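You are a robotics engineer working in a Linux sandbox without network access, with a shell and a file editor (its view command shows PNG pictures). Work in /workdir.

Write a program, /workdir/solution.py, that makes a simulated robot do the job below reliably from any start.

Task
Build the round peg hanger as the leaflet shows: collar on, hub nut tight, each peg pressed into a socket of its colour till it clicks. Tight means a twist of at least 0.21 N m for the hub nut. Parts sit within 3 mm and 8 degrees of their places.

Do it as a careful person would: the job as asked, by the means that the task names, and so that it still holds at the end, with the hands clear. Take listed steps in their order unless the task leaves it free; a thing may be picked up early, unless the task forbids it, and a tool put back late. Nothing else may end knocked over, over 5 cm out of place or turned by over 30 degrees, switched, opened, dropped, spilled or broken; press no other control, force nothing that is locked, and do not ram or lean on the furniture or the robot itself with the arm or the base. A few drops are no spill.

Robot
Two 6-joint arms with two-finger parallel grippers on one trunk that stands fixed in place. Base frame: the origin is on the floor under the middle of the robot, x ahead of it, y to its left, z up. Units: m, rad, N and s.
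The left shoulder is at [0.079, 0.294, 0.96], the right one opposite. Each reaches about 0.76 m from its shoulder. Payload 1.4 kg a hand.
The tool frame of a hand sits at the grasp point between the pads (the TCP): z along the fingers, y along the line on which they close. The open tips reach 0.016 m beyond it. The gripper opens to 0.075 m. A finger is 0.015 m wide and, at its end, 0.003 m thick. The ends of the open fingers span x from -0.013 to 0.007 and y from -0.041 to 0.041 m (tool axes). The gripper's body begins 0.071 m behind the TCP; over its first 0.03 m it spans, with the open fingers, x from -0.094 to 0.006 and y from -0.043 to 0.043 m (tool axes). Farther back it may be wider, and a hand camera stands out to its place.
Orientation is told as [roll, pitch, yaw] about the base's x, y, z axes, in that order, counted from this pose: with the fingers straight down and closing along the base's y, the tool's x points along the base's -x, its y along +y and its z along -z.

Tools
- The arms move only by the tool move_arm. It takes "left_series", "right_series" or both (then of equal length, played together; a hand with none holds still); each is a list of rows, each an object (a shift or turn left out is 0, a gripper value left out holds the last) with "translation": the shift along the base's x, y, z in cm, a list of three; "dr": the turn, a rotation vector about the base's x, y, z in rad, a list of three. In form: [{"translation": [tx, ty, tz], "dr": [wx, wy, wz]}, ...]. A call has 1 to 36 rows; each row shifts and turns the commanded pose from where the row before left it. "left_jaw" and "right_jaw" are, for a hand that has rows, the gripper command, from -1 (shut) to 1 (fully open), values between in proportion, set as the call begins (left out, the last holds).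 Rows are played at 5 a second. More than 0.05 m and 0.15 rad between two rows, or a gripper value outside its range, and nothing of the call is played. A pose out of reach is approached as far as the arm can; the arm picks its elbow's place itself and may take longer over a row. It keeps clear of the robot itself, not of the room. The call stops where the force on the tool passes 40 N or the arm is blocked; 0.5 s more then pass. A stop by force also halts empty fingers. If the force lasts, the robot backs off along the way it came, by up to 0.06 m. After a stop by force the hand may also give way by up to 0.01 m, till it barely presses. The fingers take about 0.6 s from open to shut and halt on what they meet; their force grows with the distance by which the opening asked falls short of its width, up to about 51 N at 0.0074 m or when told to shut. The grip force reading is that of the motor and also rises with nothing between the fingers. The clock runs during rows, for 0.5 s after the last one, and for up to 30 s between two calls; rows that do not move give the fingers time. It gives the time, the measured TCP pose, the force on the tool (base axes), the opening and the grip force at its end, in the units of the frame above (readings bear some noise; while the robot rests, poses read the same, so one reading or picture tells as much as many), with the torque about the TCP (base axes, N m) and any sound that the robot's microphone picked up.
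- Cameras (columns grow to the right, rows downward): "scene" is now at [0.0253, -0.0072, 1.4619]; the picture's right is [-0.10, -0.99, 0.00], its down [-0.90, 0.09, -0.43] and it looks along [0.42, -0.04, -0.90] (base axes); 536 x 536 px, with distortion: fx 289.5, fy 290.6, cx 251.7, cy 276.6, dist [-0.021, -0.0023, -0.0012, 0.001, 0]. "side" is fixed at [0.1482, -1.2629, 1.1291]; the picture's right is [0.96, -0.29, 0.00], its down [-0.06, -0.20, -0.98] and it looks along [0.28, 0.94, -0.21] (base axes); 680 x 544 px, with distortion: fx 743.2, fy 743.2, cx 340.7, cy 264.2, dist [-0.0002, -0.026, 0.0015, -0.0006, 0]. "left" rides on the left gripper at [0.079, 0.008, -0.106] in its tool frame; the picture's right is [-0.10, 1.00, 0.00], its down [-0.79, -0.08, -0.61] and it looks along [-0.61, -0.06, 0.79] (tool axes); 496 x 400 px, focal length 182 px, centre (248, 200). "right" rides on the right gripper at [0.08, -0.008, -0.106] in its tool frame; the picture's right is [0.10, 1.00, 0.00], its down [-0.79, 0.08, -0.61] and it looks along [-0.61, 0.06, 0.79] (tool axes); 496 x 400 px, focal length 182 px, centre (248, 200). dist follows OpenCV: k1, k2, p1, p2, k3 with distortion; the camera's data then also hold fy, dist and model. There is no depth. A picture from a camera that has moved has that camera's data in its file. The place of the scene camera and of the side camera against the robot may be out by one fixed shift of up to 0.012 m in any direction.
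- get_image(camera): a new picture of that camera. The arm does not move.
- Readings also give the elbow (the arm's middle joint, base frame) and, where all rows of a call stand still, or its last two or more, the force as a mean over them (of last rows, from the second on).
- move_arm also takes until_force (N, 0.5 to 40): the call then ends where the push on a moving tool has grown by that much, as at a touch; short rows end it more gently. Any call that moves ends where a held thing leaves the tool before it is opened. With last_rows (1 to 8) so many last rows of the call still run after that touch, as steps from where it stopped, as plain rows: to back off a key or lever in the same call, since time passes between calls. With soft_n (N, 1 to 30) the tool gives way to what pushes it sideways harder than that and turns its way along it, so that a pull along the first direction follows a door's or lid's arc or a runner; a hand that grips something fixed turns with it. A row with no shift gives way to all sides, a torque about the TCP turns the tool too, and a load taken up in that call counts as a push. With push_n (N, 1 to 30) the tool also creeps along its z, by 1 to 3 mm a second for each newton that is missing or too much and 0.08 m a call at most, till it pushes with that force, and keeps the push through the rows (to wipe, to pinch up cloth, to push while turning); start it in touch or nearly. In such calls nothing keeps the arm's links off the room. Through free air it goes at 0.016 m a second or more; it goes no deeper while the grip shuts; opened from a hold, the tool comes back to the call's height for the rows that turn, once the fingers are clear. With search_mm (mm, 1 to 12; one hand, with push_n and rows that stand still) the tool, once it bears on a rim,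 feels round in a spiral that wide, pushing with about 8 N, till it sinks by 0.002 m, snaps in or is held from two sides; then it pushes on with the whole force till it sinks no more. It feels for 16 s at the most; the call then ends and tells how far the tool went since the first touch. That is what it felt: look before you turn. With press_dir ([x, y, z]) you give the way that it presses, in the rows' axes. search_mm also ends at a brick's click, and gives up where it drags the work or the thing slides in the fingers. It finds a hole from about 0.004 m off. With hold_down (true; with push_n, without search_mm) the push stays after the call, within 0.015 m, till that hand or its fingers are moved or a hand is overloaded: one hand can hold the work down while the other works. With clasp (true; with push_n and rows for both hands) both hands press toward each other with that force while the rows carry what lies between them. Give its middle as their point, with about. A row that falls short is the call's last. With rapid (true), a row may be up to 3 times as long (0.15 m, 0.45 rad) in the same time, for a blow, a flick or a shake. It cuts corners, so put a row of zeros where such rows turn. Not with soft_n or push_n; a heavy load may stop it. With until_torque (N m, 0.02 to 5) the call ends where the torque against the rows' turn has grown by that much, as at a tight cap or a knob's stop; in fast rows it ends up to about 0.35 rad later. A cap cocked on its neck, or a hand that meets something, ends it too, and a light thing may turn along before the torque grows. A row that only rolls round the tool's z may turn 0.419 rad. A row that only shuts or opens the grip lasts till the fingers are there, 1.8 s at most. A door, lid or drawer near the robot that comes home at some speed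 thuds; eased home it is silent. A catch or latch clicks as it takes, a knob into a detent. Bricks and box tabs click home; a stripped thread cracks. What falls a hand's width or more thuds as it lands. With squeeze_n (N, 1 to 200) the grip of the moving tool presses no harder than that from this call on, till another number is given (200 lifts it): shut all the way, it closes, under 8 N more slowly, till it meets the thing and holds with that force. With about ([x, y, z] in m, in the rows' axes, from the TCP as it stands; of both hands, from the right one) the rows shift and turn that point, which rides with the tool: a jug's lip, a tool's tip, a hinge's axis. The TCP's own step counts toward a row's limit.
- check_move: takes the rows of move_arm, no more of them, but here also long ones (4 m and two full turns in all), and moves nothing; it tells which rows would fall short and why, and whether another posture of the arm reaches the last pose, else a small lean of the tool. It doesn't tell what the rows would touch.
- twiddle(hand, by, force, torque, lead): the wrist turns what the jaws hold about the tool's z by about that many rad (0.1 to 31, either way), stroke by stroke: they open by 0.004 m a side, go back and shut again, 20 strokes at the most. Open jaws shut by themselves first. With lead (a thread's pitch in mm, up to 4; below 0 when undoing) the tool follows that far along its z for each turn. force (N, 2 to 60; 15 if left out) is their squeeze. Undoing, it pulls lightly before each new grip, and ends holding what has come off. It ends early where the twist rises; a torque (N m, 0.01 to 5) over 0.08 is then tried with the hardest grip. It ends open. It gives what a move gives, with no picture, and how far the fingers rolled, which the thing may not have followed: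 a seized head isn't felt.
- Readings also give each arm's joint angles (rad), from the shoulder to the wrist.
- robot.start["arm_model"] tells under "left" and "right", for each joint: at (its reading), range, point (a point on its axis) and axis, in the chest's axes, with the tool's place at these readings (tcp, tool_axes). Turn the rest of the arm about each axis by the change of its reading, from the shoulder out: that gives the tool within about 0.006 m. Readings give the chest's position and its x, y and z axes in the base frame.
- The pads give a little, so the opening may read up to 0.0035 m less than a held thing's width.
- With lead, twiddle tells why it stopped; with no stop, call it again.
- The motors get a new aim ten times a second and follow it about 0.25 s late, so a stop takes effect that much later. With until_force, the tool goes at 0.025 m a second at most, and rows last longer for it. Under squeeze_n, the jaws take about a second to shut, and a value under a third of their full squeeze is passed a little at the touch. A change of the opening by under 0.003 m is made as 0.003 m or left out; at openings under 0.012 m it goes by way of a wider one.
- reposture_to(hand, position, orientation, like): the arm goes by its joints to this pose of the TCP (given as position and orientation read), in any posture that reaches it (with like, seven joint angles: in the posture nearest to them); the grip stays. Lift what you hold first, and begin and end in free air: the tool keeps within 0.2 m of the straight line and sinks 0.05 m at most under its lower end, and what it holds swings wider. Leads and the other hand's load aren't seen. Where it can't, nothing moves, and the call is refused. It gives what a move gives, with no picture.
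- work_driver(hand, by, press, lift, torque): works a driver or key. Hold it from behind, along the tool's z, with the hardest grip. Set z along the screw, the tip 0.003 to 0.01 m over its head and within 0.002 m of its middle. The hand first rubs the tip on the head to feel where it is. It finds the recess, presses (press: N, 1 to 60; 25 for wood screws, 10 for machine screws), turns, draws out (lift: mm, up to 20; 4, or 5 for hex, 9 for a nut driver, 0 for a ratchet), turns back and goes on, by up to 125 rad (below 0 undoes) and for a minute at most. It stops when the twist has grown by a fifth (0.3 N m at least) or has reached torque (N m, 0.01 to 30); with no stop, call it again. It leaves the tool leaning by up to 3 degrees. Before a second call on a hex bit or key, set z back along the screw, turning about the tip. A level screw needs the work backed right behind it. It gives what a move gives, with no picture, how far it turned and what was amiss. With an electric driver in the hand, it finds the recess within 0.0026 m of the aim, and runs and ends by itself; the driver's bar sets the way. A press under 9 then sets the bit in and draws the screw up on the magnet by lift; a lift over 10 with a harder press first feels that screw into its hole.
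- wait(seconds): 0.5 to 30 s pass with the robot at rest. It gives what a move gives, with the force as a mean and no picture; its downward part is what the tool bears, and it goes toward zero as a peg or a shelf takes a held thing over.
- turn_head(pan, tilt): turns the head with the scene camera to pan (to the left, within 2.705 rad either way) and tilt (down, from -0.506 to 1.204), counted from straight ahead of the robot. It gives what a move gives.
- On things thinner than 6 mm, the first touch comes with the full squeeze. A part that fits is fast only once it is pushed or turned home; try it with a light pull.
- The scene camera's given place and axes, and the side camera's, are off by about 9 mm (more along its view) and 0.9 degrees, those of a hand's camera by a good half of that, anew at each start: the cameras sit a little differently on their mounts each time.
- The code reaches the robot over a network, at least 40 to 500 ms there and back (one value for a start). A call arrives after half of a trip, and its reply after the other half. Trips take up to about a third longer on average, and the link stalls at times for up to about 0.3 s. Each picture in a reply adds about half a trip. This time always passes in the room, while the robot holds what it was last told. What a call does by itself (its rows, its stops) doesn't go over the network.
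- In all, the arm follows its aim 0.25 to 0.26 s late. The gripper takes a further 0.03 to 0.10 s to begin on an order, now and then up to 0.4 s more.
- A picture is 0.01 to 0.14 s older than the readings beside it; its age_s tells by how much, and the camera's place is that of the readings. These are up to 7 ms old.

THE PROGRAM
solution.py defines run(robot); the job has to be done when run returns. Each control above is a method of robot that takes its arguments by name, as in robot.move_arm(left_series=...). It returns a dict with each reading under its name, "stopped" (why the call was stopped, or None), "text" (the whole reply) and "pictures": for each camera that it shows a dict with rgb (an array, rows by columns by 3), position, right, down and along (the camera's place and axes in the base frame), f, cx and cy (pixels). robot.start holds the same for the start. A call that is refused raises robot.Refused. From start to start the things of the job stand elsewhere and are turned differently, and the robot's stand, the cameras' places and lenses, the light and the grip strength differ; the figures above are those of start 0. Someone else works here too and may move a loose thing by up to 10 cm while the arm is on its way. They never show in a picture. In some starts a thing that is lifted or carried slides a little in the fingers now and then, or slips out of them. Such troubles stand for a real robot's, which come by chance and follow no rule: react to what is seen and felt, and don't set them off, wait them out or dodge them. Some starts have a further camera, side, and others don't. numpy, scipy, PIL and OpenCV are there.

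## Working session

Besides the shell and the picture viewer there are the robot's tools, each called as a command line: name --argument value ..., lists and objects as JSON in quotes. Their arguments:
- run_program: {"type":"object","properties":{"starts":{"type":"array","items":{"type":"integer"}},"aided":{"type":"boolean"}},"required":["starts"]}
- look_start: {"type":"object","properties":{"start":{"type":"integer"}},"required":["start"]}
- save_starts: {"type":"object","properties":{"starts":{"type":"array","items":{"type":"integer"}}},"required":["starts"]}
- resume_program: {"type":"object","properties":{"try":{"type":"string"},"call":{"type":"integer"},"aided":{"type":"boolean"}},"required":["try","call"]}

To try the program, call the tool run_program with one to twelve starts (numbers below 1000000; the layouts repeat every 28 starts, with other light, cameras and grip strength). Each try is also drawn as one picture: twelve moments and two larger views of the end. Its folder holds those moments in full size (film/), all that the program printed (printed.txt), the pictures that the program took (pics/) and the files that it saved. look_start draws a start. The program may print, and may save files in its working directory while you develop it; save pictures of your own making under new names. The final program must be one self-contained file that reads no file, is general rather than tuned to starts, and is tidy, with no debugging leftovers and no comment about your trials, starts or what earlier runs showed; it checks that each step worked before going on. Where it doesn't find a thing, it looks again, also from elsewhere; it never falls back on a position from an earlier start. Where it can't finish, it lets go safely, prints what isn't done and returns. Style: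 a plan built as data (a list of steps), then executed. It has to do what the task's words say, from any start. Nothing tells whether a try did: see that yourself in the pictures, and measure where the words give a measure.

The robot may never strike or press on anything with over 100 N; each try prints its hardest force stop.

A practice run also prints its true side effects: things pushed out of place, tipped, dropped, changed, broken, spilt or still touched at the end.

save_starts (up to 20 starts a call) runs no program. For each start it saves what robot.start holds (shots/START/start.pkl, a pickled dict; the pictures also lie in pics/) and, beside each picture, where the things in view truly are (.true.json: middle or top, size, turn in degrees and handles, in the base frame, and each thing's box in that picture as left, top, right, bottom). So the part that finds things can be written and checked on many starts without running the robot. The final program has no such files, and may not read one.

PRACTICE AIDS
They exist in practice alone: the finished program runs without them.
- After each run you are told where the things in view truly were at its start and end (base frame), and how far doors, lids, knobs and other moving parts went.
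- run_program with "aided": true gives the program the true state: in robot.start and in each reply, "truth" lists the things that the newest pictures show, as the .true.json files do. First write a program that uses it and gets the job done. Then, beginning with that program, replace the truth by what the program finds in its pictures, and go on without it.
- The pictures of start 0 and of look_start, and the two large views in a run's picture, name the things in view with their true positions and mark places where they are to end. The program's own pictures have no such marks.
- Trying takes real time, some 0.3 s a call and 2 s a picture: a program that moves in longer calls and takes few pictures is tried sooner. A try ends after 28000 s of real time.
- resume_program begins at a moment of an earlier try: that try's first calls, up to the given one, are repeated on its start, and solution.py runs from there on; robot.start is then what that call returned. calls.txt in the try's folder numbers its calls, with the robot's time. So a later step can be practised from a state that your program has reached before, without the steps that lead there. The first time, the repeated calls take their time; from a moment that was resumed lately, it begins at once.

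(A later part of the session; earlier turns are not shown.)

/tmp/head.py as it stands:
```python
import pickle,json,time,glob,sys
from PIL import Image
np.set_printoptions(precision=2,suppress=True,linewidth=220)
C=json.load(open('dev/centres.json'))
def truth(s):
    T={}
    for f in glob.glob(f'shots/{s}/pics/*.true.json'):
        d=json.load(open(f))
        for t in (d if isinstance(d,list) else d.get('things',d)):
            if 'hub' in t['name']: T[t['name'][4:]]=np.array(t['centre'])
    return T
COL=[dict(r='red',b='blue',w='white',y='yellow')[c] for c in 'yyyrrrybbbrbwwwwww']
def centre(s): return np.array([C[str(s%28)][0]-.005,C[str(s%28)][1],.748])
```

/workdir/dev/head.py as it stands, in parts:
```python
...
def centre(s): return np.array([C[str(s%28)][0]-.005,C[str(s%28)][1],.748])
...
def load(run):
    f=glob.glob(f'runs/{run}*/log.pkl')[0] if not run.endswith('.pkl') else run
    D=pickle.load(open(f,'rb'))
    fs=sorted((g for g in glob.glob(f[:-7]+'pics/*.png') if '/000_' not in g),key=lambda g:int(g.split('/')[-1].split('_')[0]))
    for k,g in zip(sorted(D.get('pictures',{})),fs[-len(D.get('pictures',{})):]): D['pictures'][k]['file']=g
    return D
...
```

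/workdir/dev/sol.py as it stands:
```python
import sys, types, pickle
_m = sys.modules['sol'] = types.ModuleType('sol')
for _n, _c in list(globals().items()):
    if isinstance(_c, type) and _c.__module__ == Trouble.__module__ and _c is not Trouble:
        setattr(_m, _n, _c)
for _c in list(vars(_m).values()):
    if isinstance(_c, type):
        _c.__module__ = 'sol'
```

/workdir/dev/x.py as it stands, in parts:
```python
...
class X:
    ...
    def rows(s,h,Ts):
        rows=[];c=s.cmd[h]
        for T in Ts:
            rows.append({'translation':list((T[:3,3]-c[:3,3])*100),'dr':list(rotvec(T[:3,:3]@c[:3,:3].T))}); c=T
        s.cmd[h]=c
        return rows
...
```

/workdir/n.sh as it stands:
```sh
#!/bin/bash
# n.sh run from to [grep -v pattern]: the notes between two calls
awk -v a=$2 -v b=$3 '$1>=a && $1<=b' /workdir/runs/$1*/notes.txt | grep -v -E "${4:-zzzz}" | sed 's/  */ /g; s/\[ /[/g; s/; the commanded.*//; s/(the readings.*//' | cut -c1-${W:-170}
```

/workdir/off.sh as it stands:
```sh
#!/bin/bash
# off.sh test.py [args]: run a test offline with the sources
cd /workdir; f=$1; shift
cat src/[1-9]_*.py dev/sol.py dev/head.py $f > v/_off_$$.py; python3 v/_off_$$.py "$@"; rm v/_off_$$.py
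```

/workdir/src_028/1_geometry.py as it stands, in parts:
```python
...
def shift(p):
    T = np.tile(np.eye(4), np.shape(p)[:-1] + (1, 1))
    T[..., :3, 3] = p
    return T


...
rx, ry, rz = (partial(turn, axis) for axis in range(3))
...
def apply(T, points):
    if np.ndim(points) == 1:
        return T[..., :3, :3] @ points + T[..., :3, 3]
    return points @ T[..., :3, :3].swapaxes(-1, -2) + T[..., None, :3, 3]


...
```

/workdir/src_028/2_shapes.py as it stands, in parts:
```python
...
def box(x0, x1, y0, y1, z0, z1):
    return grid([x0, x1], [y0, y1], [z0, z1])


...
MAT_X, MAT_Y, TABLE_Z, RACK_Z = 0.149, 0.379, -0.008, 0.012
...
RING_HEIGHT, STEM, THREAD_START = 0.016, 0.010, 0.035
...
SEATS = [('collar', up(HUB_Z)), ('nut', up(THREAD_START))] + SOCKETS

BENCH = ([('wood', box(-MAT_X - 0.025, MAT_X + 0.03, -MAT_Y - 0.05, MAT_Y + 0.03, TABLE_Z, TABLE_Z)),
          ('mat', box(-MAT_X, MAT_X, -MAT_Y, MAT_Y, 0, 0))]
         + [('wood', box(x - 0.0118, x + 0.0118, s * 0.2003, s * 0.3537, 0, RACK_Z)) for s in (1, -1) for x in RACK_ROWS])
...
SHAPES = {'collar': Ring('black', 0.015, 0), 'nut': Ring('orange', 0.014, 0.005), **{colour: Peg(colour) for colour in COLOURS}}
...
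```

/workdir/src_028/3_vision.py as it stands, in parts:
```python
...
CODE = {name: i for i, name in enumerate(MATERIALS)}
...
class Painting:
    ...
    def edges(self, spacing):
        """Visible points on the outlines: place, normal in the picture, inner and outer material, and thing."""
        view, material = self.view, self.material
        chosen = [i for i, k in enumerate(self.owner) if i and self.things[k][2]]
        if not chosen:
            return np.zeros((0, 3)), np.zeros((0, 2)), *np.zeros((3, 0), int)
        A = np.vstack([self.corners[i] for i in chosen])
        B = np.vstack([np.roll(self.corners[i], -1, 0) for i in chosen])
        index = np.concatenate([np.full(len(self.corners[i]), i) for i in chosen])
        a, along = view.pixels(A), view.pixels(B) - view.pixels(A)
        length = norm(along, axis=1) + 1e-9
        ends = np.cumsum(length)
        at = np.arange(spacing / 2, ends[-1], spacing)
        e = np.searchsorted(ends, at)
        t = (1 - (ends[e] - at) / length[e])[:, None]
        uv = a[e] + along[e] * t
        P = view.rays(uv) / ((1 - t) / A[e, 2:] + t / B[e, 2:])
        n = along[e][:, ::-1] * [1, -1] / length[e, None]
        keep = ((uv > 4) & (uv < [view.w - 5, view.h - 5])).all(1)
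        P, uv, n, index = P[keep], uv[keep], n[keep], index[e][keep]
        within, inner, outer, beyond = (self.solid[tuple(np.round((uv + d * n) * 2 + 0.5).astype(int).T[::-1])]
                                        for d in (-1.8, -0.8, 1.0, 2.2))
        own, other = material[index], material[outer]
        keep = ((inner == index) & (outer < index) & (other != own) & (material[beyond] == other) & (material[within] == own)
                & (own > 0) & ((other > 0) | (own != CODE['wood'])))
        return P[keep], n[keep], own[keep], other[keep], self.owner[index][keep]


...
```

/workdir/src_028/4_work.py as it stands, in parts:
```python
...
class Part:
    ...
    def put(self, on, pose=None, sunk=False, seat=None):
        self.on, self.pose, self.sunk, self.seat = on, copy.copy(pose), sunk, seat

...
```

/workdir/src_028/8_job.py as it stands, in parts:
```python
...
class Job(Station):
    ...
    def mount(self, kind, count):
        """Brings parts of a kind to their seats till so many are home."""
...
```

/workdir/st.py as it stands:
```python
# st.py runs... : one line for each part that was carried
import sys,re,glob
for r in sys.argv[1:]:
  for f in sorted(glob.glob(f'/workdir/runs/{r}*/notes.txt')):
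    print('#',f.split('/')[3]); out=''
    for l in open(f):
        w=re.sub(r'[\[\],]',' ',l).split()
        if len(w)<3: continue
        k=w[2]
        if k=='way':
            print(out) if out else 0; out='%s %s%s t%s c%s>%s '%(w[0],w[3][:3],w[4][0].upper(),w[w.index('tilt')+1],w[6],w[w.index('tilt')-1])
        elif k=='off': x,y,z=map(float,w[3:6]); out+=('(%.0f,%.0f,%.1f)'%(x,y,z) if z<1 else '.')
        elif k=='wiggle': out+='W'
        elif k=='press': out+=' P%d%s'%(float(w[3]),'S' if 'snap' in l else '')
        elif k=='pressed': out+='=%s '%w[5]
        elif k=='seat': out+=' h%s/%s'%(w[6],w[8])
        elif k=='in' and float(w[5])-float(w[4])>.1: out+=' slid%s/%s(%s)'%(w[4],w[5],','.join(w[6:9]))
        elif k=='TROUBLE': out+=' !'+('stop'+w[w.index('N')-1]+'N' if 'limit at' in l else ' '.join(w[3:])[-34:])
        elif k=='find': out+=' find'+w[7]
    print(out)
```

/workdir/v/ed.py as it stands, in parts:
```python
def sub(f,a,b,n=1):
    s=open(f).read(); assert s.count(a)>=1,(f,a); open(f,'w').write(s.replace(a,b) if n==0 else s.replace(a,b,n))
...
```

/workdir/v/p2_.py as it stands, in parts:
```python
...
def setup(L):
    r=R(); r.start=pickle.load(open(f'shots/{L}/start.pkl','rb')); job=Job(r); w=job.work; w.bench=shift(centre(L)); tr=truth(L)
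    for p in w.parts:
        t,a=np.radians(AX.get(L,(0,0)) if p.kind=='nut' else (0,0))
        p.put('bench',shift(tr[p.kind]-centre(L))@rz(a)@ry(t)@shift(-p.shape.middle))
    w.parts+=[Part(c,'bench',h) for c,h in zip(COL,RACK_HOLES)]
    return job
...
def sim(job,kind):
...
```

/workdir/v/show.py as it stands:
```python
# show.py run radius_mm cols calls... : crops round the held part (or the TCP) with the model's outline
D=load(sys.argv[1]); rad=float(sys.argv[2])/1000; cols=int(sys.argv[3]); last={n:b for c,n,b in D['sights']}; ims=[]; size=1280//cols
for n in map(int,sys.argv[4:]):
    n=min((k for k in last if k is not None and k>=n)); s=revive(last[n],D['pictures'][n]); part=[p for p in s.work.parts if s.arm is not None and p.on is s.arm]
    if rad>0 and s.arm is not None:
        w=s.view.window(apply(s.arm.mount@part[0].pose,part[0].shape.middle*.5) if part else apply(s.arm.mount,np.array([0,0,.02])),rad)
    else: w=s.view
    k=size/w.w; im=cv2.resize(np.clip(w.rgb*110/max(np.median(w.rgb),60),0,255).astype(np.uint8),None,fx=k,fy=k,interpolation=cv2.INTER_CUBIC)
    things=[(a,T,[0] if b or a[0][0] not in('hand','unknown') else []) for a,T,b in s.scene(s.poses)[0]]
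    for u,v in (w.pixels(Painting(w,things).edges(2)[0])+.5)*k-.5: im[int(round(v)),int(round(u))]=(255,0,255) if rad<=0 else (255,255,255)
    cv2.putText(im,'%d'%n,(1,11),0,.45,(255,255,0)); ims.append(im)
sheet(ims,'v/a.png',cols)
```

```bash
cd /workdir && python3 - <<'EOF'
exec(open('v/ed.py').read())
sub('src/2_shapes.py',"""          ('mat', box(-MAT_X, MAT_X, -MAT_Y, MAT_Y, 0, 0))]""","""          ('unknown', box(-MAT_X, MAT_X, -MAT_Y, MAT_Y, TABLE_Z, 0)), ('mat', box(-MAT_X, MAT_X, -MAT_Y, MAT_Y, 0, 0))]""")
sub('src/2_shapes.py',"""BENCH = ([""","""# The mat's side is striped, so no edge along it is trusted.
BENCH = ([""")
sub('src/3_vision.py',"((other > 0) | (own != CODE['wood'])))","((other > 0) | ~np.isin(own, [CODE['wood'], CODE['mat']])))")
import numpy as np
np.set_printoptions(precision=1,suppress=True,linewidth=200)
R=np.load('v/k3_skip.npy'); 
for r in R[np.linalg.norm(R[:,5:8],axis=1)>2.8]: print(r[:2].astype(int),r[2:5].astype(int),r[5:8],(r[8:10]*100).astype(int))
EOF
sed -n 215,290p src/3_vision.py
```

```text
[504 563] [-21  53  96] [-4.1  0.4 -0.5] [77 62]
[513 542] [-36  43  98] [-4.1  0.1  2.2] [86 53]
[519 551] [-135  135  160] [ 2.6 -0.8 -1.8] [97 78]
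[519 553] [-132  134  154] [ 2.5 -0.6 -2.5] [96 79]
[519 698] [-5 58 99] [-2.2 -1.  -1.4] [83 66]
[530 377] [ 5 13 88] [-5.   1.1  1.5] [92 75]
[530 379] [ 3 19 75] [-7.8  1.1  3.1] [58 67]
[534 389] [ -8 -12 118] [-4.5  2.4  2.9] [94 71]
[549 339] [-206  -20  129] [1.4 2.9 0.1] [77 64]
[555 394] [ -3  -7 106] [-2.9  0.1  1.5] [95 90]
[556 664] [-31 -73 137] [ 0.8 -2.9 -0.3] [96 87]
[609 291] [-94  83 191] [0.4 2.8 0.4] [90 82]
[637 279] [-94  86 189] [-0.8  3.4 -4. ] [94 81]
[637 281] [-93  85 179] [-0.1  0.5 -3.3] [95 79]
[637 457] [-226    7  185] [-0.4  3.   0.3] [73 49]
[637 459] [-223   10  177] [-0.2  3.2  0.4] [74 61]
    Each stage is a list of twists to try after the best one so far.
    """
    painting = Painting(view, things)
    materials, chosen = painting.materials(), painting.moved_by(block)
    colours = ('teal', 'red', 'yellow', 'blue', 'wood')
    model = np.dstack([likeness(LOOK, name)[materials] for name in colours])
    around = (cv2.dilate(chosen.astype(np.uint8), np.ones((9, 9))) > 0) & (materials > 0) & (materials != CODE['hand'])
    move = np.eye(4)
    if around.sum() < 50:
        return move
    model = cv2.GaussianBlur((model - model[around].mean(0)).astype(np.float32) * around[..., None], (0, 0), 1.5)
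    seen = cv2.GaussianBlur(np.dstack([likeness(view.look, name) * (materials != CODE['hand']) for name in colours]), (0, 0), 1.5)
    seen[[0, -1]] = seen[:, [0, -1]] = 0
    v, u = np.nonzero(around)
    pick = np.random.default_rng(0).permutation(len(u))[:1500]
    points = apply(inv(frame), view.on_plane(np.column_stack([u, v])[pick], floor))
    weight = model[v[pick], u[pick]]
    for stage in stages:
        tries, scores = move @ twist(stage), []
        for some in np.array_split(tries, 1 + len(tries) // 300):
            x = np.clip(np.round(view.pixels(apply(frame @ some, points))), 0, [view.w - 1, view.h - 1]).astype(int)
            scores.append(np.einsum('gpc,pc->g', seen[x[..., 1], x[..., 0]], weight))
        move = tries[np.argmax(np.concatenate(scores))]
    return move


def match_outline(view, things, block, frame, twists):
    """The move, within a frame, that lays the outline of what a pose moves on the clearest edges, and how clear they are."""
    P, n, inner, outer, owner = Painting(view, things).edges(2.0)
    own = np.array([block in thing[2] for thing in things])[owner]
    if own.sum() < 8:
        return np.eye(4), 0
    moves = twist(twists)
    uv = view.pixels(apply(frame @ moves, apply(inv(frame), P[own])))
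    step = sample(view.look, uv - 1.2 * n[own]) - sample(view.look, uv + 1.2 * n[own])
    clear = np.tanh(edge_strength(step.swapaxes(0, 1), inner[own], outer[own])).mean(0)
    return moves[np.argmax(clear)], clear.max()


def match_shape(view, things, frame, shifts):
    """For each shift within a frame, how well the first thing's outline then runs along the picture's edges, however faint."""
    P, n, inner, outer, _ = Painting(view, things).edges(2.0)
    if len(P) < 8:
        return np.zeros(len(shifts))
    uv = view.pixels(P[:, None] + shifts @ frame[:3, :3].T)
    across, along = (sample(view.look, uv - d[:, None]) - sample(view.look, uv + d[:, None]) for d in (n, n[:, ::-1] * [1, -1]))
    a, b = (across ** 2).sum(2), (along ** 2).sum(2)
    grain = 6 * np.median((np.diff(view.look[::2], axis=0) ** 2).sum(2)) + 1e-7
    weight = np.where(inner == CODE['hole'], 2.5, 1)
    enough = max(weight.sum(), 0.035 * view.f / P[:, 2].mean()) + 4
    return weight @ ((a * (edge_strength(across, inner, outer) > 0) - b) / (a + b + grain)) / enough


def match_tint(view, things, material):
    """How well the picture's colour, where the first thing shows, bears out its material (0 to 1)."""
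    painting = Painting(view, things)
    shown = painting.moved_by(0) & (painting.materials() != CODE['hole'])
    around = (cv2.dilate(shown.astype(np.uint8), np.ones((15, 15))) > 0) & (painting.solid[::2, ::2] == 0)
    body, around = view.look[shown & (painting.materials() == CODE[material])], view.look[around]
    if min(shown.sum(), len(around)) < 10:
        return 0
    tint = view.look[shown][:, :2] @ [1, 1j]
    if material not in ('black', 'white'):
        off = np.abs(np.angle(tint / complex(*MATERIALS[material][:2])))
        return ramp((ramp(np.abs(tint), 0.03, 0.06) * ramp(off, 0.8, 0.45)).mean(), 0.15, 0.5)
    contrast = (body[:, 2] - np.median(around[:, 2])) * np.sign(MATERIALS[material][2])
    shade = ramp(contrast, 0, 0.07).mean() if len(body) > shown.sum() / 5 else 1
    return ramp(ramp(np.abs(tint), 0.12, 0.07).mean(), 0.5, 0.9) * ramp(shade, 0.2, 0.6)


def planar(shift_range, shift_step, turns):
    return grid(spread(shift_range, shift_step), spread(shift_range, shift_step), [0], [0], [0], turns)
```

```bash
cd /workdir && ./off.sh v/show.py 028_start555 60 4 414 417 419 433 435 455 458 464 && cp v/a.png v/b.png && ./n.sh 028_start637 50 100 "look|nudge" | head -40; ./n.sh 028_start637 268 300 "look|nudge" | head -20; ./n.sh 028_start556 55 90 "look|nudge" | head -30
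```

```text
 52 104 find nut [-148. -204.] fit 0.65 [-159.2 -203.7 3.9] axis [-67.5 12.4 72.7] two
 52 104 way nut right cost 12.3 [-153.8 -204.7 -1.9] to bench None tilt 55 hold [8.2 0. 16.7]
 55 122 again fit 1.00 [0. 0. 0.]
 57 125 again fit 1.00 [0. 0. 0.]
 60 127 again fit 1.00 [0. 0. 0.]
 60 127 grip width 27.6 [0.3 0.3 1.4 0.1 -2.1 7.2]
 70 149 head [408 197] [547 381] wheel [1.6 0.9 -1.1]
 72 156 find nut [-108. 172.] fit 0.67 [-110.6 168.9 14. ] axis [12.5 99.2 0. ]
 75 169 find nut [-108. 172.] fit 0.69 [-108.4 173.7 12.8] axis [-17.3 -98. -10. ] two
 75 169 way nut right cost 3.6 [-107. 181.6 13.6] to wheel 1 tilt 50 hold [5.4 0. 15.5]
 78 183 again fit 0.77 [0. 0.3 0. ]
 80 186 again fit 0.60 [-0.8 5. 0. ]
 83 188 again fit 0.33 [1. 5. 0.]
 83 188 grip width 26.4 [-0.2 1.7 3.1 -10.4 9.7 -0.2]
 88 198 in hand 0.80 0.86 [7.7 -11.2 -20. ] aside 0.0
 90 200 off [0.9 -0.2 4.3] lean [0.4 0.5]
 92 201 off [2.3 0.8 4.1] lean [-0. 0.3]
 94 202 off [2.1 1.1 4.1] lean [-0.1 0.2]
 96 204 off [-1. -2.9 -5.5] lean [0.9 1.4]
 97 206 press 3.0 [1.9, 1.7, -2.9]
 98 206 off [0. 0.6 -10.3] lean [-0.2 -0.6]
 98 206 pressed [0. 0.6 -1.8]
274 495 grip width 16.4 [-0.3 -2.5 0. 1.8 -4.6 5. ]
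279 502 in hand 0.55 0.64 [3. -0.5 -15. ] aside 2.3
281 503 off [1.6 0.8 4.3] lean [-0. -0.1]
283 504 off [2.3 -1.3 4.1] lean [-0.2 0.2]
285 505 off [0.8 -1.7 3.9] lean [-0.2 0. ]
287 507 off [0.8 -1.4 3.2] lean [-0.3 -0. ]
289 511 reply move_arm {'heard': 'snap'}
289 511 press 14.0 snap [-2.6, 3.0, 1.5]
292 513 seat white 15 high 2.4 fit 0.64
292 513 == white peg 4
292 513 way white right cost 0.3 [85. -332. 12.] to wheel 18 tilt 10 hold [-3. 0. 59.5]
 56 116 find nut [-140. -364.] fit 0.80 [-125.4 -375.2 8. ] axis [0. 0. 100.] two
 56 116 way nut right cost 0.8 [-125.4 -375.2 0. ] to wheel 1 tilt 20 hold [-2.4 0. 17.6]
 58 122 again fit 0.86 [0. 0.2 0. ]
 60 125 again fit 0.84 [1. 0.5 0. ]
 63 128 again fit 0.84 [-0.3 0.8 0. ]
 63 128 grip width 26.6 [1.5 -0.5 0.4 3. -5.5 1.1]
 68 138 in hand 0.84 0.86 [-3.7 4.7 45. ] aside 0.0
 70 140 off [1.2 0.6 5.5] lean [0.1 -0.1]
 72 143 off [1. 0.6 4.2] lean [0.1 -0.1]
 72 143 wiggle
 74 148 off [-1. 1.2 4.2] lean [-0.1 0.1]
 74 148 wiggle
 76 153 off [-0.9 1.4 4.3] lean [-0.4 0.1]
 78 154 in hand 0.85 0.87 [-2.9 4. 15. ] aside 0.0
 80 156 off [0.6 0.1 4.2] lean [-0.2 -0.1]
 82 158 off [1.7 1. 4.3] lean [-0.4 -0.4]
 84 160 off [1.8 1. 4.2] lean [-0.4 -0.4]
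 86 162 off [2.2 0.7 4.6] lean [-0.2 -0.1]
 88 164 off [-0.1 -0.3 4.3] lean [0.3 0. ]
 90 165 off [1.7 1.5 4.7] lean [0.1 -0.2]
```

View /workdir/v/b.png

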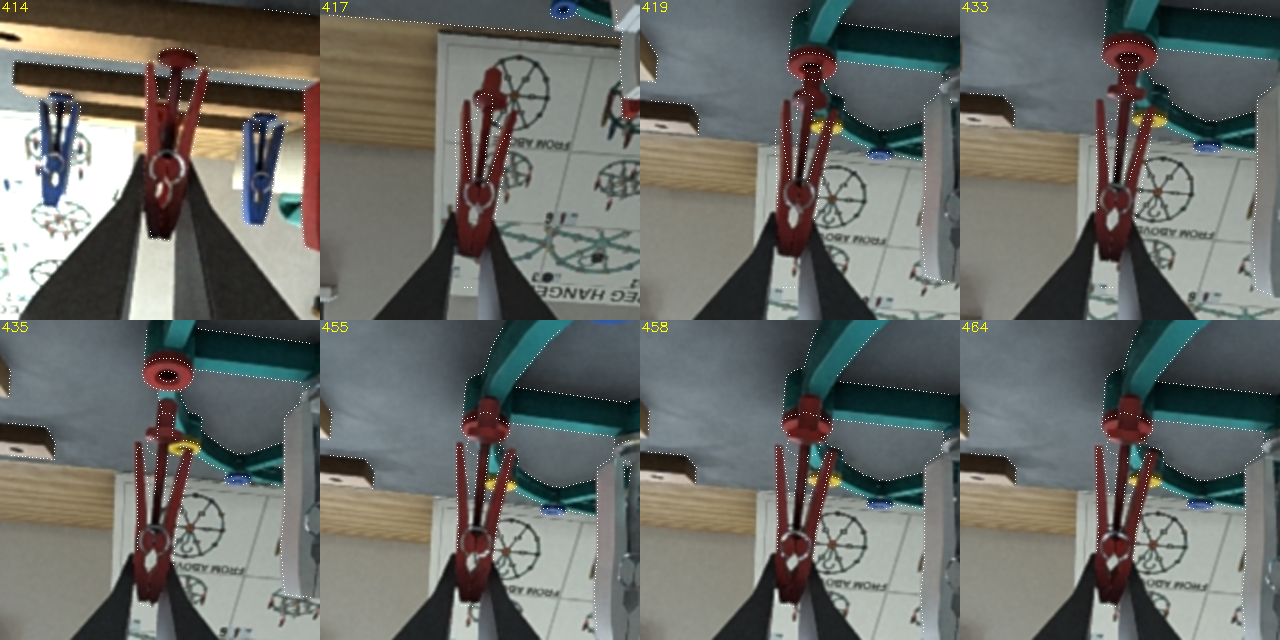

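```bash
cd /workdir && cat src/debug.py | head -80; cat > v/k4.py <<'EOF'
# widths at the grip and over the seat, for each carried peg, with the true slide
for d in sorted(glob.glob('runs/027*')+glob.glob('runs/028*')):
    D=load(d+'/log.pkl'); L=int(d.split('start')[1]); last={n:b for c,n,b in D['sights'] if n is not None}; rows={}; prev=None
    for n,b in last.items():
        s=pickle.loads(b); part=[p for p in s.work.parts if p.on is s.arm and s.arm is not None]
        if part and n in D.get('truth',{}) and part[0].kind not in ('nut','collar'):
            p=part[0]; sh=SHAPES[p.kind]; T=shift(centre(L))@inv(s.poses[0])@s.arm.mount@p.pose
            mid=apply(T,[0,0,(sh.top-STEM)/2]); t=min(D['truth'][n],key=lambda t:norm(np.array(t['centre'])-mid)); e=(np.array(t['centre'])-mid)*1000
            k=(s.work.parts.index(p),p.kind)
            if k not in rows: rows[k]=[(n,prev*1000,0)]
            rows[k].append((n,s.arm.width*1000,e[2]))
        if s.arm is not None: prev=s.arm.width
    dw=[]
    for k,R in rows.items():
        R=np.array(R); dw.append(R[min(2,len(R)-1),1]-R[0,1])
        if abs(dw[-1])>1.0 or 3<abs(R[1,2])<20: print(L,k,R[0,0],'w',R[:6,1].round(1),'ez',R[1:6,2].round(0))
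    print(L,'dw',np.round(np.percentile(dw,[0,25,50,75,100]),1))
EOF
./off.sh v/k4.py
```

```text
import pickle, copy, time, sys
np.set_printoptions(precision=1, suppress=True, linewidth=250)
DBG = dict(calls=0, t=0.0, pics=0, sights=[], moves=[], lines=[], t0=time.time())


def note(*a):
    DBG['lines'].append('%3d %5.0f ' % (DBG['calls'], DBG['t']) + ' '.join(str(x) for x in a))


def keep(sight):
    view, sight.view = sight.view, None
    DBG['sights'].append((DBG['calls'], view.number, pickle.dumps(sight)))
    sight.view = view


def _state(self):
    return {k: v for k, v in self.__dict__.items() if k not in ('robot', 'reply', 'sights')}


Arm.__getstate__ = _state
Job.__getstate__ = _state
_view_init = View.__init__


def _init(self, picture):
    _view_init(self, picture)
    self.number = picture.get('number')


View.__init__ = _init
DBG['pictures'] = {}


class Spy:
    def __init__(self, robot):
        self._r, self.start, self.Refused = robot, robot.start, robot.Refused

    def __getattr__(self, name):
        def call(**k):
            DBG['calls'] += 1
            r = getattr(self._r, name)(**k)
            DBG['t'] = r.get('t', DBG['t'])
            for p in (r.get('pictures') or {}).values():
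                p['number'] = DBG['calls']
                DBG['pictures'][DBG['calls']] = {a: b for a, b in p.items() if a != 'rgb'}
            if 'truth' in r:
                DBG.setdefault('truth', {})[DBG['calls']] = r['truth']
            extra = {a: b for a, b in r.items() if a not in self.start and 'mean force' not in a and a != 'taken' and a != 'stops so far' and 'allow a turn' not in a and a not in ('truth',)}
            if extra and name != 'check_move':
                note('reply', name, extra)
            return r
        return call


_play = Arm.play


def _logged(self, aims, opening=None, check=False):
    q0, a0 = self.q.copy(), self.aim.copy()
    try:
        _play(self, aims, opening, check)
    finally:
        DBG['moves'].append(dict(call=DBG['calls'], hand=self.hand, q0=q0, a0=a0, aims=np.array(aims), q=self.q.copy(), width=self.width, who=sys._getframe(1).f_code.co_name,
                                 lag=self.lag.copy(), force=self.reply[self.hand + '_wrist_force'], torque=self.reply[self.hand + '_ft_torque'], t=self.reply['t']))


Arm.play = _logged
_run = run


def run(robot):
    try:
        _run(Spy(robot))
    finally:
        open('notes.txt', 'w').write('\n'.join(DBG['lines']) + '\n')
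        pickle.dump({k: v for k, v in DBG.items()}, open('log.pkl', 'wb'))
        print('calls', DBG['calls'], 'sim s', DBG['t'], 'real s', round(time.time() - DBG['t0']))
504 (17, 'white') 400.0 w [16.2 16.2 16.2 16.2 16.2 16.2] ez [-5.  0.  1.  0. -0.]
504 (5, 'red') 428.0 w [12.6 12.6 12.6 12.6 12.6 12.6] ez [-5.  1.  0.  0.  0.]
504 dw [-0.2  0.   0.   0.   0. ]
507 dw [0. 0. 0. 0. 0.]
508 (7, 'red') 446.0 w [13. 13. 13. 13. 13. 13.] ez [-4. -1.  1.  1.  1.]
508 (4, 'yellow') 559.0 w [12.5 12.5 12.5 12.5 12.5 12.5] ez [19. -0.  1.  0.  0.]
508 dw [-0.2  0.   0.   0.   0. ]
509 dw [-0.3 -0.1  0.   0.   0. ]
511 dw [-0.4  0.   0.   0.   0. ]
513 (7, 'red') 437.0 w [12.6 12.6 12.6 12.6 12.6 12.6] ez [-4.  1. -0. -0.  0.]
513 dw [-0.1  0.   0.   0.   0. ]
518 dw [-0.2  0.   0.   0.   0. ]
519 (6, 'red') 462.0 w [12.3 12.3 12.3 12.3 12.3 12.3] ez [6. 0. 1. 1. 1.]
519 dw [-0.3  0.   0.   0.   0. ]
524 dw [-0.2  0.   0.   0.   0. ]Traceback (most recent call last):
  File "/workdir/v/_off_14941.py", line 1954, in <module>
    print(L,'dw',np.round(np.percentile(dw,[0,25,50,75,100]),1))
                          ~~~~~~~~~~~~~^^^^^^^^^^^^^^^^^^^^^
    return _quantile_unchecked(
        a, q, axis, out, overwrite_input, method, keepdims, weights)
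    return _ureduce(a,
                    func=_quantile_ureduce_func,
    ...<5 lines>...
                    overwrite_input=overwrite_input,
                    method=method)
    r = func(a, **kwargs)
    result = _quantile(arr,
                       quantiles=q,
    ...<2 lines>...
                       out=out,
                       weights=wgt)
    slices_having_nans = np.isnan(arr[-1, ...])
                                  ~~~^^^^^^^^^
IndexError: index -1 is out of bounds for axis 0 with size 0
```

```bash
cd /workdir && sed -i "s/    print(L,'dw'/    if dw: print(L,'dw'/; s/glob.glob('runs\/027\*')+glob.glob('runs\/028\*')/glob.glob('runs\/027_start529')+glob.glob('runs\/027_start530')+glob.glob('runs\/028*')/" v/k4.py && ./off.sh v/k4.py; cat runs/028_start553/printed.txt | head -20; ls runs/028_start553
```

```text
529 dw [-0.3  0.   0.   0.   0. ]
530 (6, 'red') 375.0 w [12.9 12.9 12.9 12.9 12.9 12.9] ez [-4.  2.  3.  0.  0.]
530 dw [0. 0. 0. 0. 0.]
534 (7, 'red') 387.0 w [12.5 12.5 12.5 12.5 12.5 12.5] ez [-3.  2.  0.  1.  1.]
534 dw [-0.3  0.   0.   0.   0. ]
545 dw [-0.4 -0.1  0.   0.   0. ]
546 dw [-0.4 -0.3  0.   0.   0. ]
549 dw [-0.2  0.   0.   0.   0. ]
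553 (4, 'yellow') 565.0 w [12.9 11.8 11.8 11.8 11.8 11.8] ez [-10. -10. -10. -10. -10.]
553 dw [-1.1  0.   0.   0.   0. ]
555 (6, 'red') 417.0 w [12.5 11.  11.  10.9 10.9 10.9] ez [-10. -10. -11. -11. -10.]
555 dw [-1.5 -0.   0.   0.   0. ]
556 (13, 'blue') 760.0 w [12.9 12.9 12.9 12.9 12.9 12.9] ez [4. 6. 6. 6. 6.]
556 dw [-0.4  0.   0.   0.   0. ]
581 dw [-0.3  0.   0.   0.   0. ]
609 dw [-0.2  0.   0.   0.   0. ]
637 (18, 'white') 277.0 w [16.4 16.  16.  16.  16.  16. ] ez [-4. -4. -3. -4. -4.]
637 dw [-0.4 -0.3  0.   0.   0. ]
The hanger is built.
calls 709 sim s 1046.8 real s 2083
calls.txt
film
film.png
log.pkl
notes.txt
pics
printed.txt
solution.py
```

```bash
cd /workdir && ./n.sh 028_start546 420 560 "nudge| look " | head -70; ./off.sh v/show.py 028_start546 0 3 432 435 437 445 452 466
```

```text
422 654 seat red 11 high 1.2 fit 0.82
422 654 == red peg 4
422 654 way red left cost 4.3 [-75. 277. 12.] to wheel 8 tilt 20 hold [-0. -2.8 49. ]
431 671 grip width 11.2 [0.1 0. 0.2 4.9 0. 4.5]
437 684 in hand 0.18 0.34 [-0.2 9. 735. ] aside 0.0
439 686 off [10.3 -4.1 5.4] lean [0.1 0.7]
441 687 off [-0.4 -2.1 2.9] lean [-0. -0.2]
443 688 off [0.1 -2.1 3. ] lean [-0.4 -0.2]
445 690 off [0.3 -2.1 2.6] lean [-0.5 -0.2]
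447 691 off [7.1 1.4 6.1] lean [0.2 -0.5]
449 692 off [5. -3.6 8.6] lean [0.6 0.4]
451 693 off [1. -3.1 9.3] lean [1.2 0.3]
453 694 off [1.1 -2.8 9.2] lean [1.4 0.3]
455 695 off [0.9 -2.3 7.1] lean [1.4 -0.1]
457 697 off [-0.9 2.1 0.1] lean [1.8 -1.5]
459 698 off [8.6 2. 5.1] lean [0.4 -1.1]
461 699 off [-0.4 -2.9 8.2] lean [-0.1 -0.7]
463 700 off [0.6 0.7 6.5] lean [-0.4 -1.3]
465 701 off [0.8 -2.2 6.9] lean [-0.7 -0.7]
467 703 off [0.3 -0.2 4.5] lean [-0.7 -1. ]
468 703 TROUBLE the left arm has no room to press there
470 707 way red left cost 64.3 [-19.4 -0.3 45.3] to bench None tilt 20 hold [-0.3 -2.7 49.2]
475 719 in hand 0.27 0.22 [-10.5 -15. 400. ] aside 0.0
477 721 off [-4.9 -0.8 17.7] lean [2.7 -0.3]
479 722 off [-5.5 -0.5 18. ] lean [3.9 -0.1]
481 724 off [-3.8 -0.3 17.8] lean [2.9 -0.2]
483 725 off [-4.3 -0.3 18.6] lean [3.9 -0. ]
485 726 off [-5. -0.4 17.1] lean [3.1 -0.2]
487 727 off [-5.4 -0.6 18.5] lean [4. -0.1]
489 729 off [-36.2 -0.9 10.9] lean [12.9 -0.2]
491 730 in hand 0.17 0.46 [8.2 -9.8 680. ] aside 0.0
493 733 off [-4.7 0. 16.8] lean [2.4 -0. ]
495 734 off [-6.3 -0.3 17.8] lean [4.1 0.2]
497 736 off [-3.4 0. 18.3] lean [2.7 0. ]
499 737 off [-5.4 -0.7 18.6] lean [4.3 0.3]
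501 738 off [-4.3 -0.6 17.3] lean [3.4 0.1]
503 739 off [-6. -0.8 18.1] lean [4.8 0.4]
505 741 off [-34.6 -1.2 11.6] lean [13.5 0.4]
507 742 in hand 0.21 0.45 [15. -0.8 735. ] aside 0.0
509 745 off [-6. -0.6 16.8] lean [2.7 0.3]
511 746 off [-6.1 -0.2 16.7] lean [4.5 0. ]
513 747 off [-4. 0.2 17.2] lean [4. -0.1]
515 748 off [-4.4 -1.2 16.9] lean [3.8 -0.2]
517 750 off [-3.7 0.4 17.2] lean [3.6 -0.8]
519 751 off [-3.9 0.2 17. ] lean [3.4 -0.8]
521 753 off [-33.9 2.3 9.6] lean [12.1 -1.4]
523 754 in hand 0.29 0.60 [11.5 -15. 800. ] aside 0.0
525 756 off [-4.2 -0.7 16.7] lean [2.3 0.1]
527 758 off [-5.5 -0.9 17.2] lean [3.7 0.4]
529 759 off [-2.6 -0.3 17.2] lean [3. 0.3]
531 760 off [-3. -0.4 17.6] lean [2.9 0.2]
533 761 off [-5.8 -1. 17.2] lean [4.6 0.6]
535 762 off [-3.3 -0.5 17.8] lean [3.7 0.4]
537 764 off [-34.4 -2.1 10.3] lean [12.5 0.9]
539 765 in hand 0.39 0.49 [-7.1 -9.8 320. ] aside -3.0
541 768 off [-4.4 1.2 17.6] lean [2.5 -0.3]
543 769 off [-1.9 0.3 16.9] lean [2.1 -0.4]
545 770 off [-4.7 0. 17. ] lean [2.5 -0.4]
547 771 off [-2.5 0.2 17.7] lean [2.1 -0.4]
549 772 off [-1.7 0.3 17.7] lean [2. -0.4]
551 774 off [-1.8 -0.1 17.3] lean [1.9 -0.4]
553 775 off [-30.1 2.2 8.5] lean [10.3 -1. ]
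555 777 in hand 0.21 0.59 [8.8 -10.3 730. ] aside 0.0
557 779 off [-3.3 -2.7 17.3] lean [2.2 0.4]
559 780 off [-5.9 -2.7 17.1] lean [4.2 0.9]
```

View /workdir/v/a.png

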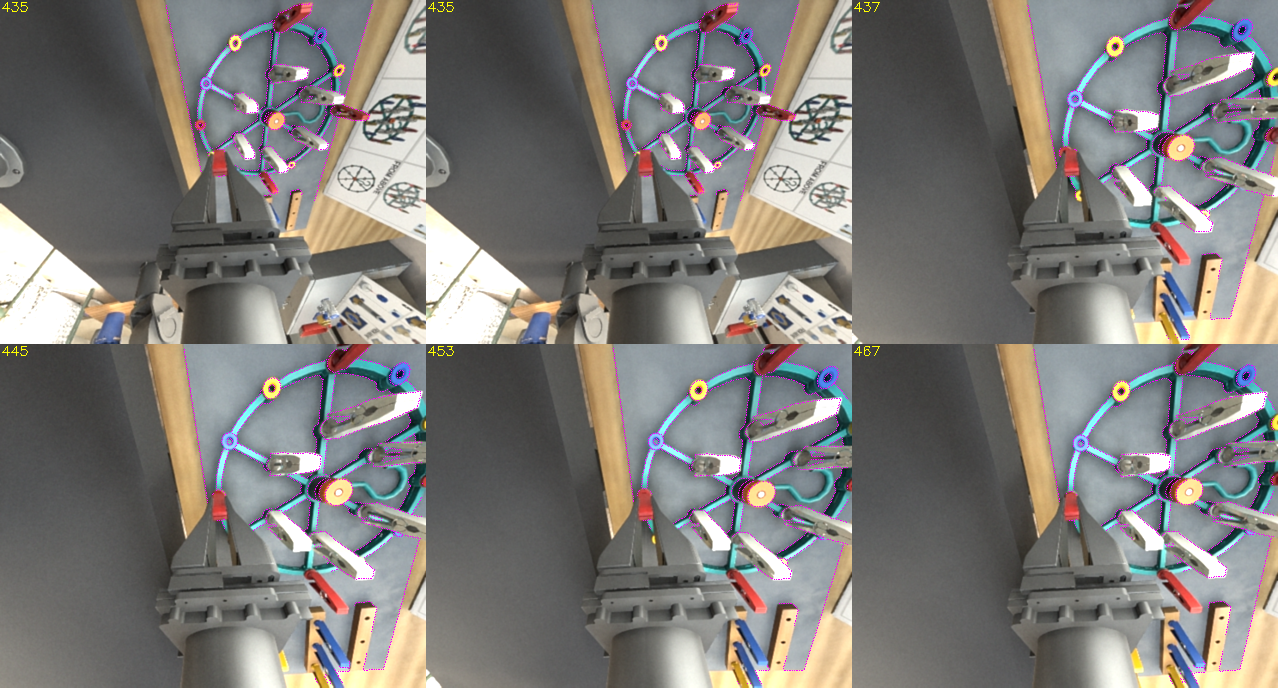

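```bash
cd /workdir && python3 -c "
import json
C=json.load(open('dev/centres.json')); print(' '.join('%s:%.3f,%.2f'%(k,v[0]-.005,v[1]) for k,v in sorted(C.items(),key=lambda kv:kv[1][0])))"; cat v/p2_.py; ./n.sh 028_start546 415 470 | grep -E "look|nudge" | cut -c1-130 | tail -32; python3 st.py 027_start518 | cut -c1-260
```

```text
14:0.340,-0.05 21:0.340,-0.15 1:0.390,-0.10 3:0.390,0.00 5:0.390,-0.15 7:0.390,0.00 8:0.390,-0.05 10:0.390,0.00 16:0.390,-0.10 18:0.390,-0.10 22:0.390,-0.05 25:0.390,-0.15 27:0.390,-0.10 12:0.440,-0.10 13:0.440,-0.15 19:0.440,0.00 2:0.490,0.00 6:0.490,0.00 9:0.490,0.00 11:0.490,0.00 15:0.490,-0.10 17:0.490,-0.10 20:0.490,0.05 24:0.490,0.00 26:0.490,-0.05 0:0.540,-0.10 4:0.540,0.00 23:0.540,-0.10
class R: pass
AX={3:(48,-88),14:(48,-88),21:(48,180),20:(28,-88),25:(28,-88),7:(90,-90),9:(90,178)}
def setup(L):
    r=R(); r.start=pickle.load(open(f'shots/{L}/start.pkl','rb')); job=Job(r); w=job.work; w.bench=shift(centre(L)); tr=truth(L)
    for p in w.parts:
        t,a=np.radians(AX.get(L,(0,0)) if p.kind=='nut' else (0,0))
        p.put('bench',shift(tr[p.kind]-centre(L))@rz(a)@ry(t)@shift(-p.shape.middle))
    w.parts+=[Part(c,'bench',h) for c,h in zip(COL,RACK_HOLES)]
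    return job
def note(*a): pass
def sim(job,kind):
    out=''
    for _ in range(3):
        try: way=job.choose(kind)
        except Trouble as t: return out+kind[0].upper()+'XXX '
        job.active=way.arm; way.part.put(*way.place); t=np.degrees(np.arctan2(-way.hold[2,0],-way.hold[2,2]))
        out+='%s%s%.0f%s:%.0f%s'%(kind[0],way.arm.hand[0].upper(),-t,'f' if abs(way.hold[0,1])>.5 else '',way.cost,' ' if way.place.seat is not None else '>')
        if way.place.seat is not None: return out
    return out+'LOOP '
seen=set()
for L in range(28):
    key=tuple(np.round(centre(L)[:2],2))
    if key in seen: continue
    seen.add(key); job=setup(L)
    for p,i in zip(job.work.parts[:2],(0,1)): p.put('wheel',SEATS[i][1],True,i); p.done=True
    out=''
    for k in 'white '*6+'red '*4+'yellow '*4+'blue '*4,:
        for kind in k.split():
            out+=sim(job,kind)
            for p in job.work.parts: p.done=p.seat is not None
    print(L,key[0],key[1],' '.join(w for w in out.split() if int(w.split(':')[-1] if 'XXX' not in w and 'LOOP' not in w else 99)>1 or '>' in w),flush=True)
417 649 look 0 [326 389] [328 462] jump [-0.5 0.8 0. ] wheel [-4.7 6.9 -54.9]
422 654 look 0 [258 392] [259 480] jump [0.3 -0.8 -1. ] wheel [-4.6 6.8 -55.6]
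425 666 look 0 [479 228] [523 283] jump [-4.7 -5.4 1.6] wheel [-4.6 7.3 -57.9]
427 668 look 0 [597 176] [621 212] jump [1.2 -0.6 1.1] wheel [-4.9 7. -58.6]
429 670 nudge [0.7 0.1 -1.8] -> [0.1 0.1 -0.2]
431 671 look 0 [582 123] [596 141] jump [0.2 0.5 -0. ] wheel [-4.9 7. -58.8]
435 682 look 0 [178 550] [181 651] jump [13.9 5.4 -1.8] wheel [-4. 7.1 -55.9]
437 684 look 0 [192 674] [196 787] jump [-0.6 -0.2 -2.4] wheel [-3.9 6.7 -57.2]
439 686 look 0 [189 687] [192 801] jump [2.4 0.7 -0. ] wheel [-3.9 6.4 -56.4]
441 687 look 0 [203 624] [213 756] jump [-0.9 0.5 -0.8] wheel [-4.4 7. -55.9]
443 688 look 0 [194 603] [208 743] jump [-0.4 -0.3 0.4] wheel [-4.3 7. -55.3]
445 690 look 0 [199 624] [211 756] jump [-0.4 -0.3 -0.1] wheel [-4.4 7. -55.4]
447 691 look 0 [200 653] [206 764] jump [-1.1 0.2 -0.1] wheel [-4. 6.9 -57.4]
449 692 look 0 [185 666] [189 778] jump [1.2 -0. 0.2] wheel [-4. 6.8 -57.1]
451 693 look 0 [183 616] [185 750] jump [-0.5 -0.4 0.6] wheel [-3.9 6.9 -57.2]
453 694 look 0 [183 625] [190 747] jump [-0.4 -0.2 -0.3] wheel [-4.1 6.7 -56.3]
455 695 look 0 [190 618] [193 754] jump [0.9 0.6 -0.3] wheel [-4. 6.7 -57. ]
457 697 look 0 [186 613] [192 722] jump [-0.4 -0.1 0. ] wheel [-4.3 7. -56.2]
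459 698 look 0 [202 651] [207 776] jump [1.3 1.2 -0.6] wheel [-3.9 7. -57.1]
461 699 look 0 [198 628] [208 747] jump [-1.4 -1. 0.4] wheel [-4.3 7.1 -56.2]
463 700 look 0 [211 613] [219 755] jump [0.5 0.4 -0.3] wheel [-4.2 7.1 -56.7]
465 701 look 0 [197 627] [209 765] jump [0.3 -0. 0.2] wheel [-4.3 7. -55.7]
467 703 look 0 [210 617] [222 750] jump [-0.2 -0.4 0.2] wheel [-4.4 7.1 -55.7]
# 027_start518
 find0.88 find0.87
16 colR t20 c1.6>0 ..(-1,-1,-6.4) P3(-0,-0,-32.0)=-0.5  h-0.8/0.48 find0.69 find0.69
47 nutR t15 c2.7>None  find0.95 find0.94
70 nutR t0 c0.3>1 .(-0,0,-2.6)W(1,0,-8.3) P3(1,0,-8.3)=0.2  h-0.6/0.64
213 whiR t20 c0.3>19 ......(-2,-2,-0.5) P14S h0.8/0.63
245 whiL t20 c0.3>14 ..(0,-1,-1.7) P14S h3.2/0.54
270 whiL t10 c0.0>15 ..(1,-2,-0.9) P14S h3.2/0.49
295 whiR t5 c0.4>18 ...(-1,-0,-0.4) P14S h0.8/0.60
322 whiR t5 c0.6>17 .(-1,-0,-1.6) P14S h2.8/0.68
344 whiL t5 c1.2>16 ..(1,-2,-0.5) P14S h2.8/0.62
368 redL t25 c0.0>2 ..(0,-1,-0.6) P14S h1.2/0.69
391 redL t5 c0.1>5 ..(-0,0,-1.6) P14S h0.8/0.70
417 redR t20 c1.3>11 ......(-1,-1,-1.4) P14S h-0.8/0.81
452 redR t35 c7.3>None ..(-0,-1,-4.1) P3(-0,-1,-9.9)=0.1 
476 redR t35 c3.9>8  slid0.19/0.43(-7.1,10.7,895.)(32,6,0.9) !h approached as far as the arm can
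496 redR t36 c6.8>None .(0,0,-2.1)W(1,1,-6.2) P3(0,0,-10.2)=-0.2 
511 redR t0 c7.4>8 ....(2,3,0.7).... !h approached as far as the arm can
546 redR t0 c8.9>None ....(-0,0,-5.6) P3(0,1,-10.0)=-0. 
565 redR t5 c10.8>8 ..(-0,-1,-2.3) P14S h-0.8/0.01
589 yelR t20 c0.0>3 .(-1,0,-1.5) P14S h1.2/0.67
612 yelR t5 c0.1>12 .(-0,1,-0.7) P14S h1.6/0.78
633 yelR t0 c1.1>6 ...(-0,-1,-1.7) P14S h0.8/0.75
659 yelR t0 c4.5>9  slid0.08/0.19(-11.,3.6,-435.)..(3,2,0.4).....(-0,-0,0.4) P14(-1,2,-0.6)=9.4 ..(0,-2,0.5)W(1,-2,-0.2) P14(1,-1,-0.2)=9.8 ..(-2,-1,0.9)W !h approached as far as the arm can
718 yelR t2 c10.3>None ..(-3,1,-5.0) P3(-2,0,-11.7)=-1.7 
733 yelR t0 c8.8>9 ...(0,-0,0.7) P14S h2.0/0.14
759 bluR t20 c0.0>13 ...(1,1,-0.5) P14S h1.2/0.77
786 bluL t20 c0.3>4 .(1,0,-1.1) P14S h0.4/0.69
809 bluR t5 c1.1>10 .(-0,0,-1.8) P14S h1.2/0.68
834 bluL t5 c8.4>7 ....(-0,1,-0.4) P14S h3.2/0.30
```

```bash
cd /workdir && python3 - <<'EOF'
s=open('v/p2_.py').read().split('seen=set()')[0]
open('v/k5.py','w').write(s+'''
for L,dx,yaw in [(L,dx,yaw) for L in map(int,sys.argv[1:]) for dx,yaw in ((-5,-.05),(0,0),(5,-.05),(10,-.05),(15,-.05),(18,-.05),(18,-.2),(18,.2))]:
    job=setup(L); job.work.wheel=shift([dx/1000,0,0])@rz(yaw)
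    for p,i in zip(job.work.parts[:2],(0,1)): p.put('wheel',SEATS[i][1],True,i); p.done=True
    out=''
    for kind in ('white '*6+'red '*4+'yellow '*4+'blue '*4).split():
        out+=sim(job,kind)
        for p in job.work.parts: p.done=p.seat is not None
    print(L,dx,yaw,' '.join(w for w in out.split() if int(w.split(':')[-1] if 'XXX' not in w and 'LOOP' not in w else 99)>1 or '>' in w),flush=True)
''')
EOF
(./off.sh v/k5.py 14 > v/o1.txt & ./off.sh v/k5.py 21 > v/o2.txt; wait); cat v/o1.txt v/o2.txt; for r in 028_start546 027_start518 028_start553 028_start581; do grep -E "look 0|head " runs/$r/notes.txt | sed 's/.*wheel//' | awk 'NR%25==0' | tr -d '\n' | sed 's/  */ /g' | cut -c1-330; echo; done
```

```text
14 -5 -0.05 rR-35f:2 rR-20f:6>rR25f:3 yR5f:3 bR10f:2
14 0 0 rL20f:5 yR5f:2 bL5f:2
14 5 -0.05 rL20f:4 yR5f:2 bR5f:2
14 10 -0.05 rL15f:3 yR5f:2 bL5f:2
14 15 -0.05 rL15f:3 bL-0f:2
14 18 -0.05 rL15f:3 bL-0f:2
14 18 -0.2 rL20f:4 yR5f:2
14 18 0.2 rL5f:2 yR15f:2 bL5f:2
21 -5 -0.05 rR-5:3 yR-5:3 bR10f:2
21 0 0 rR5:2 yR5f:2 bR10f:2
21 5 -0.05 rR-0:2
21 10 -0.05 rR-0:2 yR-5:2
21 15 -0.05 rR-0:2 yR-5:2
21 18 -0.05 
21 18 -0.2 rR5f:2 yR5f:2
21 18 0.2 bL-0f:2
 [-0.5 -0.2 -0.5] [ -4.3 6.8 -57.6] [ -4.4 7.1 -57.3] [ -4.4 6.7 -55.9] [ -3.9 6.2 -48.7] [ -3.9 7. -57.1] [ -4.8 7. -57.4] [ -4.7 7. -59.1] [ -4.8 7. -60.2]

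 [ 0.9 0.2 -2.6] [-19.1 0.8 -94.7] [ 0. 0. 0. -0. 0. 0.] [-19.2 0.3 -96.7] [-18.6 -0.1 -95. ] [-19. 0.4 -97.3] [-19. 0.6 -97.5] [-44. 8. -55.2] [-37. 8. -51.2] [-37.1 8.4 -53.4] [-37.9 7.1 -46.2] [-37.2 8.8 -55.1]

 [ 0. -1.8 2.1] [ 6. -0.5 5.3] [3.3 0.7 2.4] [3.4 1.1 1.9] [4.1 1.3 1.8] [3.4 0.9 1.1] [3.4 0.9 3.2] [3.3 1. 1.1] [3.4 1. 1.5]

 [ 0.4 -0.7 -0.2] [ 3.4 0.8 -4.6] [-0. 0. -0. 0. -0. -0.] [ 3.1 1. -2.8] [ 3.5 1.4 -3.2] [ 3.3 1.7 -3.8] [ 3.4 0.1 -1.4] [ 3.1 1.8 -1.6] [ 3.4 1. -2.7]
```

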